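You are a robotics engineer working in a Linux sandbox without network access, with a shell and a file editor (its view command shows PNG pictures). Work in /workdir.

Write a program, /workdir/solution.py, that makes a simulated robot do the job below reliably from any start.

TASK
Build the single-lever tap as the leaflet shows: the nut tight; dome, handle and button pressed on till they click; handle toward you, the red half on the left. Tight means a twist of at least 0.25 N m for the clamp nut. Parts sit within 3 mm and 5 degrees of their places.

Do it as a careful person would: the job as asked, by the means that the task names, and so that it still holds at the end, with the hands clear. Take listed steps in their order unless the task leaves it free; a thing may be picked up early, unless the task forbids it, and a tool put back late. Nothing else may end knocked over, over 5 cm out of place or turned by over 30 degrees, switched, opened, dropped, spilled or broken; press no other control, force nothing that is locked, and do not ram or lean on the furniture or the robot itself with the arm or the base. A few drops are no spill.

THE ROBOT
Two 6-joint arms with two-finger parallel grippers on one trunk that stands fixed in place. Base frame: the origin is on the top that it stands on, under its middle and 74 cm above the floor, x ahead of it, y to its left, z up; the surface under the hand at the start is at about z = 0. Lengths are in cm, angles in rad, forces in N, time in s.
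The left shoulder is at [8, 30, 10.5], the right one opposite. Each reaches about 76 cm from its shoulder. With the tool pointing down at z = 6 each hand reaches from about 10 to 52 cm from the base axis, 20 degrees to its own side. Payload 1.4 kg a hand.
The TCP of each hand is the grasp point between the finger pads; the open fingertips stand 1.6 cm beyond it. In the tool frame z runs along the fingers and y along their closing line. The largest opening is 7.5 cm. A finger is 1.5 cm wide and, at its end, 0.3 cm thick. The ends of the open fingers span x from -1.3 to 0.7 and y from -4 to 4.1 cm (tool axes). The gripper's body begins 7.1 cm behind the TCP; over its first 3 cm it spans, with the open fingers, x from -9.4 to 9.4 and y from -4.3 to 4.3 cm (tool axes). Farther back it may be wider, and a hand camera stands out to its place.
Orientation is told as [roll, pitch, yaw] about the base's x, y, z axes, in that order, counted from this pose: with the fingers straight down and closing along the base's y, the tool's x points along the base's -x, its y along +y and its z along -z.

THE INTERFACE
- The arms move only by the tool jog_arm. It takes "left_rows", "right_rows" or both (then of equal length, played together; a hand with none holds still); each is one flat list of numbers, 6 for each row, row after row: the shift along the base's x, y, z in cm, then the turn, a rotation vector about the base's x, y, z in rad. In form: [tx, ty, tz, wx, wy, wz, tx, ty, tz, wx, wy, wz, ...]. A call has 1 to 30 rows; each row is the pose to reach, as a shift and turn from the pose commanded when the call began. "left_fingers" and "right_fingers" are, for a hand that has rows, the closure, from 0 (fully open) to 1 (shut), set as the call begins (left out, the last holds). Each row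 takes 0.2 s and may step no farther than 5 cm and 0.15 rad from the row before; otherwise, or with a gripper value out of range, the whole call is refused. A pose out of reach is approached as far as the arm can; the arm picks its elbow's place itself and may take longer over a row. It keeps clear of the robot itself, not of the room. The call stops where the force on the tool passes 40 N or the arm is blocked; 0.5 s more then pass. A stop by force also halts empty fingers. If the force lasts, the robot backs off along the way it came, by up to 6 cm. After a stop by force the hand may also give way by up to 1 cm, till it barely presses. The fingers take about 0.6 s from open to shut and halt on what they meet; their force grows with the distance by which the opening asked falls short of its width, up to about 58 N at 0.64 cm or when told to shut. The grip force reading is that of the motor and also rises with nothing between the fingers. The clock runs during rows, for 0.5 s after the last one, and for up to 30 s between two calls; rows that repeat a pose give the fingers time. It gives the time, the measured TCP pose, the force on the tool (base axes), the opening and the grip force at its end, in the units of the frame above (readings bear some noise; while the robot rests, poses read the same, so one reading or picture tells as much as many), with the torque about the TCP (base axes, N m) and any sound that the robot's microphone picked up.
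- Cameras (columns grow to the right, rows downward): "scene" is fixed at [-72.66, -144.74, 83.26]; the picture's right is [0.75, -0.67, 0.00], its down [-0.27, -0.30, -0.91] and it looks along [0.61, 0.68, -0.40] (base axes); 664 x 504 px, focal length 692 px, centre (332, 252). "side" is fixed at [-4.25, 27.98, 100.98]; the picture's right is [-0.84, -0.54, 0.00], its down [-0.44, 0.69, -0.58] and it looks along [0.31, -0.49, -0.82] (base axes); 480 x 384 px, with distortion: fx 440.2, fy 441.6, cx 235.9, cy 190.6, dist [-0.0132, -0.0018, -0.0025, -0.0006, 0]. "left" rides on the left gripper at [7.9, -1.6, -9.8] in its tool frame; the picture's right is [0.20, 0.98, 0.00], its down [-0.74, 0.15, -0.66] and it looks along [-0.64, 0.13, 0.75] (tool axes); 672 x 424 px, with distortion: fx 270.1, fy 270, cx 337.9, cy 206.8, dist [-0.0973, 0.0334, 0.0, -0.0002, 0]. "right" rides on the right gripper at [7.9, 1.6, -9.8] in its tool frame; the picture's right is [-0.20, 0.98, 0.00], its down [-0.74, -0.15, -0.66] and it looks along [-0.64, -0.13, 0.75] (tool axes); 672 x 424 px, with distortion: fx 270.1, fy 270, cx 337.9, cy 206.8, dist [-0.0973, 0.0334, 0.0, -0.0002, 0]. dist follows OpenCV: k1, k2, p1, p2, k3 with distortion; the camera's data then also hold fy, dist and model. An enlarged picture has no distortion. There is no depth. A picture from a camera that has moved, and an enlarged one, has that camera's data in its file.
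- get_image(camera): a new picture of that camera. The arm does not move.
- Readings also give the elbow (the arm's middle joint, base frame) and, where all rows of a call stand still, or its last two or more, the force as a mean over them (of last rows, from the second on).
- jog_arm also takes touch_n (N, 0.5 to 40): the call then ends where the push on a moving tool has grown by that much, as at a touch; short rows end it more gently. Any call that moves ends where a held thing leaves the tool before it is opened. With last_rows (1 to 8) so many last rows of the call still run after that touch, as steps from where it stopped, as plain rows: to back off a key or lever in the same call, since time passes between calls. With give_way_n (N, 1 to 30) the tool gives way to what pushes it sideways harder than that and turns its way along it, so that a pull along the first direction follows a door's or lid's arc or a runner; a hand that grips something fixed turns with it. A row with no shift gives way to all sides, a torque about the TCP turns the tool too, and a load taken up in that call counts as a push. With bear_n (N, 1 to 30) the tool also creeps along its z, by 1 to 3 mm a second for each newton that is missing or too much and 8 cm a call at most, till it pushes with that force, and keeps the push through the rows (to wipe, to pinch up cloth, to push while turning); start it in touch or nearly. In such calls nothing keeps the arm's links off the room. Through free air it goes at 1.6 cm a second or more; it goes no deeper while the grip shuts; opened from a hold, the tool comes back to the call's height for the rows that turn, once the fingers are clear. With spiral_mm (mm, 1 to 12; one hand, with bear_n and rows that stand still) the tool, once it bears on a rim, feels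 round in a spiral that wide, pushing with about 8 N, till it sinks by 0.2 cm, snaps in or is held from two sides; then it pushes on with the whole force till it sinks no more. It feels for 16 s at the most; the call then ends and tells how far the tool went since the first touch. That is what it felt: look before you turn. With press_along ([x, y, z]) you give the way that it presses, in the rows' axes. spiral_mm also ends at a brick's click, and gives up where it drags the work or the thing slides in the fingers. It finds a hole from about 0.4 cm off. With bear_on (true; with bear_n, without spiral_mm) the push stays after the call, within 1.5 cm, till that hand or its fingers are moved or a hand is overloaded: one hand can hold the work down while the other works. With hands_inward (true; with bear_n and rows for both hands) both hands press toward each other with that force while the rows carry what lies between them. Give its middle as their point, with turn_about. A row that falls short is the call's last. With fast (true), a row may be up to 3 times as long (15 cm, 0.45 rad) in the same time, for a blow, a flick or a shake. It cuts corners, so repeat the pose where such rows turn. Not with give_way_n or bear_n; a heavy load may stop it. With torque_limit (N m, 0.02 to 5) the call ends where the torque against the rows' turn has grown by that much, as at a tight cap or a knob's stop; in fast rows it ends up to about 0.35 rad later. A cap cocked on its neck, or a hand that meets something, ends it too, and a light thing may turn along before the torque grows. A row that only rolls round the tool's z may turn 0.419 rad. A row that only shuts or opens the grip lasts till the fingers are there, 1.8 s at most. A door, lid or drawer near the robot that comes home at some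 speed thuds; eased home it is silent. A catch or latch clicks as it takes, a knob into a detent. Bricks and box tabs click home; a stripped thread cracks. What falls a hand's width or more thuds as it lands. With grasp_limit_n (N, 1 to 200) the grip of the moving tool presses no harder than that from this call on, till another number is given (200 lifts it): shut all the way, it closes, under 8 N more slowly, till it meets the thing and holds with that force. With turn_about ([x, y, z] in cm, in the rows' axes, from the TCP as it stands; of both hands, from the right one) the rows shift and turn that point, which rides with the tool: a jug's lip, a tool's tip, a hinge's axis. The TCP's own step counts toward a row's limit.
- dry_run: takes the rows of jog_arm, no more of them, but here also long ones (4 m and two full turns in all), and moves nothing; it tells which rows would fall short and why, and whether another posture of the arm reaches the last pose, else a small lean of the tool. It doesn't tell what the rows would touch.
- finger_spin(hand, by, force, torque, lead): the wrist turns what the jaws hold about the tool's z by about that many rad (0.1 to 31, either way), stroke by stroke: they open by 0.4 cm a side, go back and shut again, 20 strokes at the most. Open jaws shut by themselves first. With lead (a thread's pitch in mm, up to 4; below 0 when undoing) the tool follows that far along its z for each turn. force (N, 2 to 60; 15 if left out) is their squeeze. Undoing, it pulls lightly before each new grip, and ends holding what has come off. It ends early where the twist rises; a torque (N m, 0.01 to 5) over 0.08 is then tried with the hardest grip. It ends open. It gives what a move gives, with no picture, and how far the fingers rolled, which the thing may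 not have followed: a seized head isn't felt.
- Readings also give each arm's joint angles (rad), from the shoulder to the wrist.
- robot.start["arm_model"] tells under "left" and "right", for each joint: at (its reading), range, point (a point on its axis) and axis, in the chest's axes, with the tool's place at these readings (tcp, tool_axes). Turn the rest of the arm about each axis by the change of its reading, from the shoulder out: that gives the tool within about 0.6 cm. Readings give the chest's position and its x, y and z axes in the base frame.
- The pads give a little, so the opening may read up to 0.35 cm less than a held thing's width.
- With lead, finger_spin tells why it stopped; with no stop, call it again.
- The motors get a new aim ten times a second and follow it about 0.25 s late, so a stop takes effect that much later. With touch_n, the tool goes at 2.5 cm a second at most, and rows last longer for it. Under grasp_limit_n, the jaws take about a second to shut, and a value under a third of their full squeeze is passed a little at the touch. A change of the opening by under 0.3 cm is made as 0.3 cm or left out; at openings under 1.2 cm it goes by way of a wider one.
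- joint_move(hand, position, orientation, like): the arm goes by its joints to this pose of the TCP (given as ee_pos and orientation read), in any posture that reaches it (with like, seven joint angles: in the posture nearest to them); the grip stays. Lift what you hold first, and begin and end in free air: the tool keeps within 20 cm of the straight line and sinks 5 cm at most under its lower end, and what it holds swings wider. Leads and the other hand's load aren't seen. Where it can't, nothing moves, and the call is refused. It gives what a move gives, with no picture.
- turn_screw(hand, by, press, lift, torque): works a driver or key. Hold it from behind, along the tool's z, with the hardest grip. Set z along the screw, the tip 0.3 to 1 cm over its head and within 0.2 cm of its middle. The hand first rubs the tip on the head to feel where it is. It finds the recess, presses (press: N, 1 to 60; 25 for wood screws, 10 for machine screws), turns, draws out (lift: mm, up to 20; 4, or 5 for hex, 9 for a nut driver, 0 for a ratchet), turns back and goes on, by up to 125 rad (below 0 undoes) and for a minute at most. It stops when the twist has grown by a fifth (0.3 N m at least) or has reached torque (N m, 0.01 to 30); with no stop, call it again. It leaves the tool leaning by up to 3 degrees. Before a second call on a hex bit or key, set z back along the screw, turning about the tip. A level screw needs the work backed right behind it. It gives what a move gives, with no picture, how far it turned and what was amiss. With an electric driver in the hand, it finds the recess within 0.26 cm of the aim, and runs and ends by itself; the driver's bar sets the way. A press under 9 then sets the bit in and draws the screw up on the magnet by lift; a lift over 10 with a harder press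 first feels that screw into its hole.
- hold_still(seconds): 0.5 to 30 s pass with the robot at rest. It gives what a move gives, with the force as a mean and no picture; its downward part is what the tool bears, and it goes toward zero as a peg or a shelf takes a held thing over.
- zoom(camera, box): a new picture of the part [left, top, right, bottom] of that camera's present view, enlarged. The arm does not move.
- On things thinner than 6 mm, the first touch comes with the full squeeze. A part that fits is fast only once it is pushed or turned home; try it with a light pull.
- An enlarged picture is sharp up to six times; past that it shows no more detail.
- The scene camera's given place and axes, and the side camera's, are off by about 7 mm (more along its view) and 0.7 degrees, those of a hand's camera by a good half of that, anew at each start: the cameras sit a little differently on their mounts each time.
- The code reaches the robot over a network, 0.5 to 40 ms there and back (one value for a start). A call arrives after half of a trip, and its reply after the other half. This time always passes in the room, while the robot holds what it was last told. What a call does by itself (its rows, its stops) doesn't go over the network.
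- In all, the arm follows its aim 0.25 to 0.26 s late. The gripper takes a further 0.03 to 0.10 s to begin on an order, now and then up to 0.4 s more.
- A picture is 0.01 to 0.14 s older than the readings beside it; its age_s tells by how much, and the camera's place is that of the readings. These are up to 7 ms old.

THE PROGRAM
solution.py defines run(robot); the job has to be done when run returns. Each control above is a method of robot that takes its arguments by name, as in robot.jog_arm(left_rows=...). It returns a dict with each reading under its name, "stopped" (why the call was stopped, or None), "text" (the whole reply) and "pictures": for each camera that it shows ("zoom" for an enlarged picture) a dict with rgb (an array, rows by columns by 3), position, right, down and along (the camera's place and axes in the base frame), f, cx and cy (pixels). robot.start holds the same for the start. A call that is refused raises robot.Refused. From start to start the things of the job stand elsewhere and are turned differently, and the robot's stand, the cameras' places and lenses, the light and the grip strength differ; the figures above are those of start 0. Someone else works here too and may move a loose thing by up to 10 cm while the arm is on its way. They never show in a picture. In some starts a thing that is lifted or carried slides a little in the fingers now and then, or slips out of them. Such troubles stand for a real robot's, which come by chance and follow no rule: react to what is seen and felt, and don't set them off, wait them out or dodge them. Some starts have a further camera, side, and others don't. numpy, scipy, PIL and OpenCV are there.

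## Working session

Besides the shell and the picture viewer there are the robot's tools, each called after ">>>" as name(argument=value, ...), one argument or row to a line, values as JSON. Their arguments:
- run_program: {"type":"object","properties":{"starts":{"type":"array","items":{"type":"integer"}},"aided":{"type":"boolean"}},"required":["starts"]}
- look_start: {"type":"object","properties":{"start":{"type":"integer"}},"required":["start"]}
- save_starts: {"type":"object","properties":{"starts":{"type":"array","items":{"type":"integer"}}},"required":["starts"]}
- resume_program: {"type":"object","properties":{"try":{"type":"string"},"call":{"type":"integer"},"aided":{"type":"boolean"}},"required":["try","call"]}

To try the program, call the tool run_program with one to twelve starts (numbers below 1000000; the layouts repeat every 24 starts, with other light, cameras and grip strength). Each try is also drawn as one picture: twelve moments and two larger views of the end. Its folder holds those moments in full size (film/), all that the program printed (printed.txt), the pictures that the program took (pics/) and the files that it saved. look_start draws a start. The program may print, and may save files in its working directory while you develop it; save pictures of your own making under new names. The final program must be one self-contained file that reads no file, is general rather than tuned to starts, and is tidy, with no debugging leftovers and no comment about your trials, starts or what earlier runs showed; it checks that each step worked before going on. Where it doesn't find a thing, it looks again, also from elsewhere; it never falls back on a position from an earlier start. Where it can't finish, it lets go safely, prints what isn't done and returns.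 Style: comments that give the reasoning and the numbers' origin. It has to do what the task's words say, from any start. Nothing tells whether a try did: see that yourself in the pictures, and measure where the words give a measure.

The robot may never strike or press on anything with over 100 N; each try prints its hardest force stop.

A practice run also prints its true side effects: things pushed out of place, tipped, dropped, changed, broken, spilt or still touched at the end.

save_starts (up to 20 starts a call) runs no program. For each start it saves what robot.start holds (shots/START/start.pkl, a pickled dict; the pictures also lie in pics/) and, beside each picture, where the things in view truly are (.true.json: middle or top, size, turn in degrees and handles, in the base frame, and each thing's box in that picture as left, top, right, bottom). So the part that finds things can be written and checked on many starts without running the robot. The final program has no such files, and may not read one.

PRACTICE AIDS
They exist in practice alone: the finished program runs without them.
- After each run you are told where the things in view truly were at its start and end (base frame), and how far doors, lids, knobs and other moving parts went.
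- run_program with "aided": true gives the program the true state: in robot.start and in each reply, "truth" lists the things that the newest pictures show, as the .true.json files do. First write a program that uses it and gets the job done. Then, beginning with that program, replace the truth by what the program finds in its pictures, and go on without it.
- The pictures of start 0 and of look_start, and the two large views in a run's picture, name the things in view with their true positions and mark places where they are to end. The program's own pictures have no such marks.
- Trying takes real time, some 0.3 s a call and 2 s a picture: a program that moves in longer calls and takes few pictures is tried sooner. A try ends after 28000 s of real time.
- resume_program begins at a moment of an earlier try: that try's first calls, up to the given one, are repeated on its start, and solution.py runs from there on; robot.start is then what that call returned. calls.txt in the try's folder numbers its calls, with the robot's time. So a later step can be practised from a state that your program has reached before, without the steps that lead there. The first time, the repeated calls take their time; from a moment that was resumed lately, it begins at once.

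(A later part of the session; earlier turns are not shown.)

```bash
cd /workdir && ls && wc -l src/*.py && ls runs | tail -20 && cat resume.txt forget.txt 2>/dev/null
```

```text
exp
flips.json
forget.txt
pics
resume.txt
runs
shots
solution.py
src
src_ctx6
start0
tools
   169 src/a_geom.py
   121 src/b_mesh.py
   108 src/c_parts.py
   242 src/d_vision.py
   125 src/e_space.py
   254 src/f_arm.py
   240 src/g_cell.py
   319 src/h_plan.py
   282 src/i_find.py
   265 src/j_survey.py
   255 src/k_handle.py
   158 src/l_fit.py
   147 src/m_steps.py
    40 src/z_run.py
  2725 total
029_start37
029_start42
030_start7
031_start7
032_start7
033_start28
034_start17
035_start17
036_start35
036_start36
036_start38
036_start39
036_start40
036_start43
036_start44
036_start45
036_start46
036_start47
036_start53
036_start55
runs/034_start17/ck_p1.pkl
```

```bash
cd /workdir && cat src/c_parts.py && cat tools/bundle.py && cat /tmp/t4.py
```

```text
# ---------------------------------------------------------------- the things
# All sizes are measured from enlarged pictures of the parts. Each part has its origin in the
# middle of its underside, z up, and x toward the front of the finished tap.
BOARD_TOP, BODY_TOP, BODY_FLOOR = 1.8, 10.3, 8.0
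SPOUT_PATH = [(2.3, 2.35), (3.0, 2.35), (4.0, 2.36), (15.05, 7.85), (15.46, 7.96), (15.89, 7.94),
              (16.28, 7.77), (16.59, 7.47), (16.78, 7.1), (17.18, 5.71)]
LEVER = pose(rot([0, -0.222, 0]), (0, 0, 1.14))
# These stand far out from their axis.
LEVERED = ("spout", "handle")
# The leaflet is an A3 sheet that leans back on a stand.
SHEET = pose(rot([0, -0.47, 0]), (0, 0, 0.1))


def shoulder(r, z, width, height, n):
    return [(r - width + width * math.cos(a), z - height + height * math.sin(a))
            for a in np.linspace(0, math.pi / 2, n)]


def pieces_of(kind, n):
    """The pieces of one thing, with n sides to a circle."""
    if kind == "base ring":
        return [washer(2.15, 2.9, 1.1, 0.085, 0.055, CHROME, n)]
    if kind == "glide ring":
        return [washer(2.15, 2.765, 0.41, 0.08, 0.05, WHITE, n)]
    if kind == "spout":
        return [washer(2.17, 2.75, 4.76, 0.1, 0.05, CHROME, n), pipe(SPOUT_PATH, 1.05, CHROME, n // 2)]
    if kind == "cartridge":
        return [lathe([(0, 0), (1.74, 0), (1.74, 3.4), (1.2, 3.4), (1.2, 4.6), (0, 4.6)],
                      [BLUE, BLUE, BLUE, WHITE, WHITE], n),
                block((-0.45, -0.45, 4.4), (0.45, 0.45, 6.0), WHITE, 0.05),
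                block((1.6, -0.25, 0.2), (2.01, 0.25, 3.27), YELLOW)]
    if kind == "nut":
        return [lathe([(2.1, 0), (2.4, 0), (2.4, 2.545), (2.345, 2.6), (1.295, 2.6), (1.295, 2.2),
                       (2.1, 2.2), (2.1, 0)], BRASS, n)]
    if kind == "dome":
        return [lathe([(2.45, 0), (2.75, 0)] + shoulder(2.75, 3.63, 0.78, 0.78, 5)
                      + [(1.35, 3.63), (1.35, 3.2), (2.45, 2.9), (2.45, 0)], CHROME, n)]
    if kind == "handle":
        return [lathe([(0, 0.1), (2.25, 0.1)] + shoulder(2.25, 1.98, 0.29, 0.29, 4)
                      + [(0.4, 1.98), (0.4, 2.45), (0.29, 2.56), (0, 2.56)], CHROME, n),
                moved(rounded_bar(1.5, 8.62, 0.8, 0.3, CHROME), LEVER)]
    if kind == "button":
        # Seen from the front (+x), the left is -y.
        halves = np.where(np.arange(n) < n // 2, BLUE, RED)
        profile = [(0, 0.85), (0.41, 0.85), (0.41, 0.15), (0.56, 0), (1, 0), (1, 0.9), (0.9, 1), (0, 1)]
        return [lathe(profile, np.tile(halves, (7, 1)), n)]
    if kind == "tap":
        profile = [(0, 1.3), (2.1, 1.3), (2.1, BOARD_TOP), (2.1, 3.9), (2.1, 4.1), (2.1, 7.31), (2.1, 7.51),
                   (2.1, BODY_TOP - 0.075), (2.025, BODY_TOP), (1.88, BODY_TOP), (1.79, BODY_TOP - 0.09),
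                   (1.79, BODY_FLOOR), (0, BODY_FLOOR)]
        return [lathe(profile, [HIDDEN, WOOD, BRASS, BLACK, BRASS, BLACK] + [BRASS] * 5 + [HIDDEN], n),
                block((-5.5, -7, 0), (5.5, 7, BOARD_TOP), WOOD, 0.1)]
    if kind == "peg board":
        return [block((-4, -4.5, 0), (18, 4.5, 1.2), WOOD), lathe([(0, 1), (1.9, 1), (1.9, 5.8), (0, 5.8)], WOOD, n)]
    if kind == "ribbed board":
        return [block((-8.5, -3.5, 0), (8.5, 3.5, 0.8), WOOD)] + [
            block((x - 0.4, -3.3, 0.5), (x + 0.4, 3.3, 1.6), WOOD) for x in (-5.7, -3.3, 3.3, 5.7)]
    if kind == "leaflet":
        frames = [((-0.1, y - 0.03, 1), (0.01, y + 0.03, 27)) for y in range(-20, 21, 10)]
        frames += [((-0.1, -20, z - 0.03), (0.01, 20, z + 0.03)) for z in np.linspace(1, 27, 4)]
        return [moved(block(lo, hi, PAPER), SHEET) for lo, hi in [((-0.3, -21, 0), (0, 21, 29.7)), *frames]]
    raise KeyError(kind)


_shapes = {}


def shape_of(kind, n=48):
    if (kind, n) not in _shapes:
        _shapes[kind, n] = Shape(*pieces_of(kind, n))
    return _shapes[kind, n]


# ------------------------------------------------------------ the robot's bulk
# A finger's sections from the tip back, in tool axes: z, x from and to, inner and outer face.
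# They are fitted to the fingers' outlines in the hand cameras.
FINGER = [(1.6, -0.36, 0.58, 0.02, 0.27), (1.35, -0.62, 0.65, 0.0, 0.3), (0.0, -1.82, 0.65, 0.01, 0.54),
          (-1.2, -2.89, 0.67, 0.08, 0.75), (-2.6, -4.16, 0.7, 0.17, 1.31), (-4.0, -5.42, 0.71, 0.25, 1.89),
          (-5.4, -7.8, 0.6, 0.32, 2.56), (-6.5, -9.4, 0.6, 0.32, 2.6)]
TIP = FINGER[0][0]


def finger(opening, side, grow=0.0, count=len(FINGER)):
    rings = []
    for k, (z, x0, x1, inner, outer) in enumerate(FINGER[:count]):
        y0, y1 = sorted((side * (opening / 2 + inner - grow), side * (opening / 2 + outer + grow)))
        z += grow * (k == 0)
        rings.insert(0, np.array([(x0 - grow, y0, z), (x1 + grow, y0, z), (x1 + grow, y1, z), (x0 - grow, y1, z)]))
    ends = [r.mean(0) + 1e-3 * (r - r.mean(0)) for r in (rings[0], rings[-1])]
    return loft([ends[0]] + rings + [ends[1]], [HIDDEN] + [BLACK] * count)


def rod(a, b, radius, n=8):
    z = unit(np.subtract(b, a))
    x = unit(np.cross(z, [0.3, 0.5, 0.8]))
    length = norm(np.subtract(b, a))
    return moved(lathe([(0, 0), (radius, 0), (radius, length), (0, length)], BLACK, n),
                 pose(np.stack([x, np.cross(z, x), z], 1), a))


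def hand_pieces(opening, grow=0.0):
    return [finger(opening, 1, grow), finger(opening, -1, grow),
            block((-9.4 - grow, -6.2 - grow, -8.0), (1.6 + grow, 6.2 + grow, -6.5), BLACK),
            rod((-4.4, 0, -9), (-4.4, 0, -20), 3.0 + grow)]


# The camera mast between the arms: foot, then the pole that leans back.
MAST = [((0, 0, 0), (0, 0, 9), 4.8), ((0, 0, 9), (-16, 0, 55), 2.2), ((-16, 0, 55), (-14, 0, 80), 2.2)]
"""in-hand pictures of a kind, with the pose in camera axes"""
import sys,re; sys.path.insert(0,'/workdir/tools')
from rp import *
def in_hand_views(kind,runs,per=3):
    out=[]
    for d in runs:
        run,s=d.split('/')[-1].split('_start')
        try: cell=load_ck(run,s,'p1')['cell']; W=[json.loads(l) for l in open(d+'/weigh.txt')]
        except Exception: continue
        L=open(d+'/out.txt').read().splitlines(); got=[]; g=None
        for i,l in enumerate(L):
            n=int(l[1:].split()[0]) if l.startswith('[') else 0
            if 'gripped True' in l: g=n; op=float(l.split()[4])
            if 'LET_GO' in l or 'SETBACK' in l: g=None
            if g and 'fit %s score'%kind in l and not any(n==x[0] for x in got):
                w=[w for w in W if w['kind']==kind and w['n']>g]
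                if w: got.append((n,g,op,w[0]))
        for g in sorted({x[1] for x in got}):
            for n,_,op,w in [x for x in got if x[1]==g][:per]:
                f=glob.glob(f'{d}/pics/{n:03d}_zoom*.png')
                if not f: continue
                arm=cell.arms[w['arm']=='right']; v=View(load_pic(f[0]),arm.mount)
                v.blockers=[(Shape(*hand_pieces(op,0.12)),inv(arm.mount))]
                out.append(dict(name=f'{run}_{s}_{n}',grip=f'{run}_{s}_{g}',view=v,T=np.array(w['in_hand'])))
    return out
import sys; sys.path.insert(0,'/workdir/tools')
from bundle import *
V=in_hand_views('handle',sorted(glob.glob('/workdir/runs/036_*')+glob.glob('/workdir/runs/029_*')),4)
print(len(V),len({v['grip'] for v in V}))
ims=[]
for v in V:
    if v['view'].f>600 and v['name'].split('_')[1] in('53','40','47','39') and len(ims)<4 and v['grip'] not in [i[0] for i in ims]: ims.append((v['grip'],v['view'].rgb))
cv2.imwrite('/tmp/m.png',cv2.resize(np.vstack([np.hstack([i[1] for i in ims[:2]]),np.hstack([i[1] for i in ims[2:]])]),None,fx=1.2,fy=1.2)[...,::-1])
```

```bash
cd /workdir && cat src/d_vision.py src/l_fit.py
```

```text
# --------------------------------------------------------------------- vision
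class View:
    """A picture without distortion, and the pose of its camera."""

    def __init__(self, picture, T=None):
        rgb, self.f = picture["rgb"], float(picture["f"])
        self.centre = np.array([picture["cx"], picture["cy"]], float) - 0.5
        if picture.get("dist") is not None:
            K = np.array([[self.f, 0, self.centre[0]], [0, picture.get("fy", self.f), self.centre[1]], [0, 0, 1]])
            square = K.copy()
            square[1, 1] = self.f
            rgb = cv2.undistort(rgb, K, np.array(picture["dist"], float), None, square)
        self.rgb = rgb
        self.size = np.array(rgb.shape[1::-1])
        self.smooth = cv2.GaussianBlur(rgb.astype(np.float32), (0, 0), 0.7)
        axes = np.array([picture["right"], picture["down"], picture["along"]], float).T
        self.T = pose(Rotation.from_matrix(axes).as_matrix(), picture["position"]) if T is None else T
        # An edge within this many pixels counts as found: 1.3, or 0.25 mm at the hand's distance.
        self.tolerance = max(1.3, self.f * 0.025 / 13)
        self.blockers = []  # (shape, pose in the camera's axes) of what stands in the way
        self._responses = None

    @property
    def eye(self):
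        return self.T[:3, 3]

    def pixels(self, C):
        return self.centre + self.f * C[..., :2] / np.maximum(C[..., 2:], 0.3)

    def project(self, P):
        return self.pixels(apply(inv(self.T), P))

    def rays(self, uv):
        x = (np.asarray(uv, float) - self.centre) / self.f
        return unit(np.concatenate([x, np.ones_like(x[..., :1])], -1)) @ self.T[:3, :3].T

    def on_level(self, uv, z):
        d = self.rays(uv)
        return self.eye + d * ((z - self.eye[2]) / np.minimum(d[..., 2:], -1e-3))

    def inside(self, uv, margin=2):
        return ((uv >= margin) & (uv <= self.size - 1 - margin)).all(-1)

    def sample(self, uv):
        uv = np.asarray(uv, np.float32)
        flat = cv2.remap(self.smooth, uv.reshape(len(uv), -1, 2), None, cv2.INTER_LINEAR,
                         borderMode=cv2.BORDER_REPLICATE)
        return flat.reshape(uv.shape[:-1] + (3,))

    def hidden(self, C, bodies):
        """Which points lie behind a face of one of the (shape, pose) bodies, all in the camera's axes."""
        out = np.zeros(len(C), bool)
        if not len(C):
            return out
        x = (C[:, :2] / C[:, 2:]).astype(np.float32)
        for shape, A in bodies:
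            front = shape.facing(inv(A)[:3, 3])
            corners = apply(A, shape.vertices)[shape.quads[front]]
            normals = shape.normals[front] @ A[:3, :3].T
            q = (corners[..., :2] / np.maximum(corners[..., 2:], 0.05)).astype(np.float32)
            lo, hi = q.min(1), q.max(1)
            near = (lo < x.max(0)).all(1) & (hi > x.min(0)).all(1) & (corners[..., 2].min(1) > 0.05)
            q, lo, hi, corners, normals = q[near], lo[near], hi[near], corners[near], normals[near]
            i, f = np.nonzero((x[:, None, 0] >= lo[:, 0]) & (x[:, None, 0] <= hi[:, 0])
                              & (x[:, None, 1] >= lo[:, 1]) & (x[:, None, 1] <= hi[:, 1]))
            side, to = (np.roll(q, -1, 1) - q)[f], x[i, None] - q[f]
            within = (side[..., 0] * to[..., 1] - side[..., 1] * to[..., 0] <= 1e-9).all(1)
            i, f = i[within], f[within]
            share = (normals[f] * corners[f].mean(1)).sum(1) / np.minimum((normals[f] * C[i]).sum(1), -1e-9)
            out[i[(1 - share) * C[i, 2] > 0.08]] = True
        return out

    def edge_points(self, shape, T, spacing, others=(), clip=True):
        """Points on the shape's edges that should show, about `spacing` pixels apart."""
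        A = inv(self.T) @ T
        front = shape.facing(inv(A)[:3, 3])[shape.edge_faces]
        contour = front[:, 0] != front[:, 1]
        edge = np.nonzero(contour | (front[:, 0] & (shape.creased | shape.painted)))[0]
        ends = apply(A, shape.vertices[shape.edges[edge]])
        ahead = ends[..., 2].min(1) > 1.0
        edge, ends = edge[ahead], ends[ahead]
        uv = self.pixels(ends)
        length = np.minimum(np.linalg.norm(uv[:, 1] - uv[:, 0], axis=1), 3000)
        total = np.concatenate([[0], np.cumsum(length)])
        at = np.arange(spacing / 2, total[-1], spacing)
        k = np.searchsorted(total, at) - 1
        t = ((at - total[k]) / length[k])[:, None]
        C = ends[k, 0] * (1 - t) + ends[k, 1] * t
        keep = ~self.hidden(C, [(shape, A)] + [(other, inv(self.T) @ B) for other, B in others])
        whole = max(keep.sum(), 1)
        if clip:
            keep &= self.inside(self.pixels(C), 3)
            keep[keep] = ~self.hidden(C[keep], self.blockers)
        k, C = k[keep], C[keep]
        e = edge[k]
        d = unit(uv[k, 1] - uv[k, 0])
        # Normals point away from the face that shows, which is outward at an outline.
        normal = np.stack([-d[:, 1], d[:, 0]], 1) * np.where(front[e, 0], 1, -1)[:, None]
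        return dict(P=apply(inv(A), C), uv=self.pixels(C), normal=normal,
                    strong=contour[e] | shape.painted[e], share=len(C) / whole)

    def edge_strength(self, uv, normal, reach):
        """Colour step across each edge point, at offsets of -reach to reach pixels."""
        offsets = np.arange(-2 * reach - 2, 2 * reach + 3) / 2
        along = np.stack([-normal[:, 1], normal[:, 0]], 1)
        line = uv[:, None] + offsets[None, :, None] * normal[:, None]
        colour = sum(self.sample(line + k * along[:, None]) for k in (-1.5, 0, 1.5)) / 3
        step = np.linalg.norm(colour[:, 3:] - colour[:, :-3], axis=2) / 1.5
        return (offsets[3:] + offsets[:-3]) / 2, step


def nearest_edges(view, uv, normal, reach):
    """For each point the offset of the likeliest edge within reach, and how clear it is (0..1)."""
    offsets, step = view.edge_strength(uv, normal, reach)
    peak = (step[:, 1:-1] >= step[:, :-2]) & (step[:, 1:-1] > step[:, 2:])
    # Steps under about 2 grey levels a pixel are grain; over about 12 they are all alike.
    clear = np.clip((step[:, 1:-1] - 1.5) / (step[:, 1:-1] + 6.0), 0, 1) * peak
    k = (clear * np.exp(-0.5 * (offsets[1:-1] / (0.7 * reach)) ** 2)).argmax(1)
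    i = np.arange(len(uv))
    a, b, c = step[i, k], step[i, k + 1], step[i, k + 2]
    return offsets[k + 1] + 0.25 * (a - c) / np.minimum(a - 2 * b + c, -1e-6) * peak[i, k], clear[i, k]


def pixel_jacobian(view, W, normal, pivot):
    """How far world points move along their normals in the picture, for a shift and a turn."""
    C = apply(inv(view.T), W)
    g = np.c_[normal, -(normal * C[:, :2]).sum(1) / C[:, 2]] * (view.f / C[:, 2:]) @ view.T[:3, :3].T
    return np.c_[g, np.cross(W - pivot, g)]


class Fit:
    """A fitted pose, the share of its edges that the picture bears out, and its covariance.

    The surprise is the squared distance from the prior pose, in standard deviations; the share
    tells how much of the shape is in the picture and not hidden; the support is the number of edge
    points that speak for the pose, beyond the 30 % that find some edge by chance.
    """

    def __init__(self, T, score=0.0, count=0, covariance=None, support=0.0):
        self.T, self.score, self.count, self.covariance, self.support = T, score, count, covariance, support
        self.prior, self.surprise, self.share = T, 0.0, 0.0

    def or_better(self, other):
        """Another fit takes over if it is clearly better, and not merely by hiding its doubtful edges."""
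        return other if other.score > self.score + 0.05 and other.support > self.support else self


def spread(shift, tilt, turn=None, axis=UP):
    """Covariance of a pose: shift in cm, tilt of `axis` and turn about it in rad."""
    C, along = np.zeros((6, 6)), np.outer(axis, axis)
    C[:3, :3] = np.diag(np.broadcast_to(shift, 3) ** 2.0)
    C[3:, 3:] = (np.eye(3) - along) * tilt ** 2 + along * (turn or tilt) ** 2
    return C


def refine(views, shape, T, covariance, reaches=(8, 5, 3, 2), others=(), prior=None):
    """Pulls a shape's edges onto those of the pictures, as far as `covariance` about `prior` allows."""
    prior = T if prior is None else prior
    stiffness = np.linalg.inv(covariance)
    fit = Fit(T)
    for reach in reaches:
        matches = []
        for view in views:
            size = view.f * shape.radius / max(norm(apply(T, shape.middle) - view.eye), shape.radius)
            e = view.edge_points(shape, T, float(np.clip(size / 30, 2, 5)), others)
            if len(e["P"]) >= 8:
                offset, clear = nearest_edges(view, e["uv"], e["normal"], reach)
                matches.append((view, e, e["uv"] + offset[:, None] * e["normal"], clear))
        if not matches:
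            return Fit(T)
        for _ in range(4):
            H, g = stiffness.copy(), -stiffness @ gap(T, prior)
            good = total = 0
            for view, e, found, clear in matches:
                W = apply(T, e["P"])
                miss = ((found - view.project(W)) * e["normal"]).sum(1)
                weight = np.where(e["strong"], 1.0, 0.4)
                good += (weight * np.minimum(clear / 0.4, 1) * (np.abs(miss) < view.tolerance)).sum()
                total += weight.sum()
                # Neighbouring points err together, so each counts as good to 2 pixels only.
                w = weight * clear / (1 + (miss / (0.3 * reach)) ** 2) / 2.0 ** 2
                J = pixel_jacobian(view, W, e["normal"], T[:3, 3])
                H += J.T @ (J * w[:, None])
                g += J.T @ (w * miss)
            T = nudged(T, np.linalg.solve(H, g))
        fit = Fit(T, good / total, sum(len(m[3]) for m in matches), np.linalg.inv(H), good - 0.3 * total)
    fit.prior, fit.surprise = prior, float(gap(T, prior) @ stiffness @ gap(T, prior))
    fit.share = matches[0][1]["share"]
    return fit


def edge_responses(view):
    """For 8 directions, how clearly an edge runs across that direction near each pixel."""
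    if view._responses is None:
        gx, gy = (cv2.Sobel(view.smooth, cv2.CV_32F, *d, scale=1 / 8) for d in ((1, 0), (0, 1)))
        xx, xy, yy = (cv2.GaussianBlur((a * b).sum(2), (0, 0), 0.8) for a, b in ((gx, gx), (gx, gy), (gy, gy)))
        size = np.sqrt(xx + yy)
        ridge = size / (cv2.dilate(size, np.ones((3, 3))) + 1e-3)
        clear = np.clip((size - 1.5) / (size + 6.0), 0, 1) * ridge ** 2
        view._responses = []
        for a in np.arange(8) * math.pi / 8:
            agree = ((xx - yy) * math.cos(2 * a) + 2 * xy * math.sin(2 * a)) / (xx + yy + 1e-3)
            response = cv2.dilate(clear * np.maximum(agree, 0) ** 2, np.ones((3, 3)))
            view._responses.append(cv2.GaussianBlur(response, (0, 0), 0.8))
    return view._responses


def slide(view, shape, T, reach, others=(), points=120):
    """Slides the shape's outline over the picture, `reach` pixels each way; gives the score map."""
    size = view.f * shape.radius / max(norm(apply(T, shape.middle) - view.eye), shape.radius)
    e = view.edge_points(shape, T, max(size * 14 / points, 1.5), others, clip=False)
    responses, n = edge_responses(view), 2 * reach + 1
    score = np.zeros((n, n), np.float32)
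    bins = np.round(np.arctan2(e["normal"][:, 1], e["normal"][:, 0]) / (math.pi / 8)).astype(int) % 8
    weights = np.where(e["strong"], 1.0, 0.4)
    for (u, v), k, w in zip((np.round(e["uv"]).astype(int) - reach).tolist(), bins.tolist(), weights.tolist()):
        patch = responses[k][max(v, 0):max(v + n, 0), max(u, 0):max(u + n, 0)]
        top, left = max(-v, 0), max(-u, 0)
        score[top:top + patch.shape[0], left:left + patch.shape[1]] += w * patch
    return score / max(weights.sum(), 1)


def best_slide(view, shape, T, reach, others=()):
    """The pose, slid across the line of sight, that matches best."""
    score = slide(view, shape, T, reach, others)
    v, u = np.unravel_index(score.argmax(), score.shape)
    middle = apply(T, shape.middle)
    uv = view.project(middle) + (u - reach, v - reach)
    to = view.eye + view.rays(uv) * norm(middle - view.eye)
    return Fit(shifted(T, to - middle), float(score[v, u]))


def search(view, shape, poses, covariance, others=(), keep=2):
    """The best fit near any of the guessed poses; each is tried as it is and slid to its best match."""
    distance = norm(apply(poses[0], shape.middle) - view.eye)
    doubt = math.sqrt(covariance[:3, :3].diagonal().max()) * view.f / distance
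    slid = [(best_slide(view, shape, T, int(np.clip(2.5 * doubt, 6, 110)), others), T) for T in poses]
    slid.sort(key=lambda pair: -pair[0].score)
    starts = [(fit.T, prior) for fit, prior in slid[:keep]] + [(slid[0][1],) * 2] * (doubt < 40)
    fits = [refine([view], shape, T, covariance, (10, 7, 5, 3, 2), others, prior) for T, prior in starts]
    # Of two fits that are nearly as good, the one nearer to the guess wins.
    return max(fits, key=lambda fit: fit.score - 0.003 * fit.surprise)
# ------------------------------------------------------------ work on the tap
class Fitting:
    """Leads a held part along the tap's axis. Heights are those of its underside over the table."""

    def __init__(self, cell, step, plan):
        self.cell, self.step, self.arm, self.target = cell, step, plan.arm, plan.target
        self.clicks, self.unseen = cell.clicks, 0

    def goal(self, z, turn=0.0):
        return self.cell.tap @ flat_pose(0, 0, z - self.target[2, 3], turn) @ self.target

    def tool_at(self, z, turn=0.0):
        return self.goal(z, turn) @ inv(self.arm.in_hand)

    @property
    def height(self):
        return self.arm.held_pose[2, 3]

    def cost_at(self, tool, opening):
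        return pose_cost(self.arm, [tool], hand_balls(opening), self.cell.space(self.arm))

    def see(self):
        """One picture shows both the part and the tap, so the arm's errors drop out between them."""
        view = self.arm.look(self.cell.tap[:3, 3] + (self.height - 0.5) * UP, 4.5)
        self.unseen = 0 if self.cell.measure_held(self.arm, view) else self.unseen + 1
        if self.unseen == 2:
            raise Setback(f"the {self.step.kind} doesn't show between the fingers")
        self.cell.measure_tap(self.arm, view)

    def play(self, heights, forces=0.0, turns=0.0, tremor=0.8):
        """Plays rows of heights, downward forces and turns; gives the height at which the part ends."""
        commands = [self.arm.angles(self.tool_at(z, turn), force)
                    for z, force, turn in np.broadcast(heights, forces, turns)]
        self.arm.tremble(commands + commands[-1:] * 2, tremor, 4)
        return self.height

    def align(self, z, tolerance):
        """Brings the part onto the axis at a height. The fits have 0.8 to 1 mm of play."""
        for _ in range(5):
            off = gap(self.arm.held_pose, self.goal(z))
            if norm(off[:2]) < tolerance and abs(off[2]) < 0.2 and norm(off[3:5]) < 0.012 and abs(off[5]) < 0.02:
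                return
            self.arm.steady(self.tool_at(z))
            self.arm.take_up_load()
            self.see()

    def approach(self):
        """Carries the part over the tap, as high as the arm can, till the camera has shown where it is."""
        top, entry = stack_top(self.cell), self.step.part.entry
        for above in (4, 3, 2.2, 1.5):
            if self.arm.kin.inverse(self.tool_at(top + above))[1] > 0.06:
                break
        travel(self.arm, self.tool_at(top + above))
        look_in_hand(self.cell, self.arm)
        # The board's edges in a wider picture tell how the tap is turned.
        self.cell.measure_tap(self.arm, self.arm.look(self.cell.tap[:3, 3] + (self.height - top / 2) * UP, 10))
        self.arm.steady(self.tool_at(top + 1.5))
        self.arm.take_up_load()
        self.see()
        way = np.array([self.tool_at(z) for z in (max(self.step.seat, LOWEST), entry)])
        if not np.isfinite(self.cost_at(way, self.arm.held_width + 0.8)).all():
            raise Setback(f"the {self.step.kind} has slid too far in the fingers")
        if top > entry + 0.1:
            self.align(top + 0.5, 0.15)

    def slide_on(self, edge):
        """Feels the part over an edge with 4 N and leads it down; where it hangs, it is aligned anew."""
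        halt = self.step.halt
        for _ in range(5):
            self.align(edge + 0.4, 0.07)
            z = self.play(np.r_[np.linspace(self.height, edge - 0.1, 5), [edge - 0.1] * 6],
                          np.r_[[0] * 5, 1, 2, 3, 4, 4, 4])
            while halt + 0.1 < z < edge - 0.35:
                # A stretch of 1.5 cm can't press harder than about 10 N.
                edge, z = z, self.play(np.linspace(z, max(z - 1.5, halt), 5))
            if z < halt + 0.25:
                return
            self.see()
            edge = self.height
        raise Setback(f"the {self.step.kind} doesn't slide on")

    def press(self):
        """Pushes harder till the click is heard. Without one, a pull of 5 N tells whether the part holds."""
        step = self.step
        try:
            # The arm stops by itself at 40 N.
            for force in np.linspace(0.6 * step.part.click, min(1.3 * step.part.click + 10, 36), 5):
                self.play([step.halt] * 3, force, tremor=0.5)
                if self.cell.clicks > self.clicks:
                    break
            pressed = self.play(step.seat, np.linspace(force, 0, 4), tremor=0.5)
        finally:
            step.secured = self.cell.clicks > self.clicks
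        if not step.secured:
            step.secured = self.play(step.seat, [-2, -5, -5, -5], tremor=0.5) < pressed + 0.45
            self.play(step.seat, [0, 3, 3, 0], tremor=0.5)

    def stroke(self, z, turn, end, twists):
        """Turns the nut clockwise till `end` or till it is tight; gives where it ended, and whether tight.

        The joints' friction shows in the twist, so only what it has beyond its usual value counts.
        Tight is then 0.45 N m, well over the 0.25 asked for, or a lasting 0.3 where the pads slip.
        """
        beyond = [0.0] * 3
        while turn > end:
            # Near the end the twist grows by 2.3 N m a radian.
            start, turn = turn, max(turn - (0.24 if beyond[-1] < 0.18 else 0.07), end)
            self.play(z, 4.0, [(start + turn) / 2, turn], tremor=0)
            twists.append(self.arm.reading("wrist_torque")[2])
            beyond.append(twists[-1] - np.clip(np.median(twists), 0, 0.3))
            if min(beyond[-2:]) > 0.45 or np.median(beyond[-4:]) > 0.3:
                return turn, True
            if norm(gap(self.arm.held_pose, self.goal(z))[:2]) > 0.6:
                # Slipping pads walk off the nut sideways, so they need a new grip.
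                return turn, sorted(beyond[-6:])[-2] > 0.3
        return turn, False

    def tighten(self):
        """Screws the nut down stroke by stroke. It is tight when two grips in a row find it so."""
        step, arm = self.step, self.arm
        z, wide = (step.seat + step.halt) / 2, step.part.width + LETTING_GO
        turns = np.arange(-11, 12) * 0.2
        barred = turns[self.cost_at(np.array([self.tool_at(z, turn) for turn in turns]), wide) > 2]
        end, start = barred[barred < -0.5].max(initial=-2.2) + 0.2, barred[barred > 0.5].min(initial=2.2) - 0.2
        turn, twists, was_tight, turned = 0.0, [], False, 0.0
        # The thread takes three turns, and its start may be up to one turn away.
        while turned < 6 * 2 * math.pi:
            before = turn
            turn, tight = self.stroke(z, turn, end, twists)
            self.play(z, 0.0, [turn], tremor=0)
            if tight and was_tight:
                step.secured = True
                return
            was_tight, turned = tight, turned + before - turn
            arm.set_opening(wide)
            back = min(start, max(end + 1.2, 0.4)) if tight else start
            self.play(z, 0.0, np.linspace(turn, back, int(abs(back - turn) / 0.12) + 3), tremor=0.6)
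            turn = back
            arm.set_opening(0)
            if abs(arm.opening - arm.held_width) > 0.4:
                raise Setback("the fingers didn't shut on the nut")
        raise Setback("the nut doesn't get tight")

    def finish(self):
        """Brings home a part that has slid on, and lets go of it."""
        step = self.step
        if step.kind == "nut":
            self.tighten()
        elif step.part.click:
            self.press()
        elif step.halt <= step.seat:
            self.play(step.halt, [2, 4, 6, 6, 6, 3, 0])
        let_go(self.cell, self.arm, step.home(yaw_of(self.target)))

    def swivel(self):
        turn = wrap(yaw_of(inv(self.goal(self.height)) @ self.arm.held_pose))
        self.play(self.height, 0.0, np.r_[np.linspace(turn, 0, int(abs(turn) / 0.05) + 2), [0] * 4])
        let_go(self.cell, self.arm, self.target)
```

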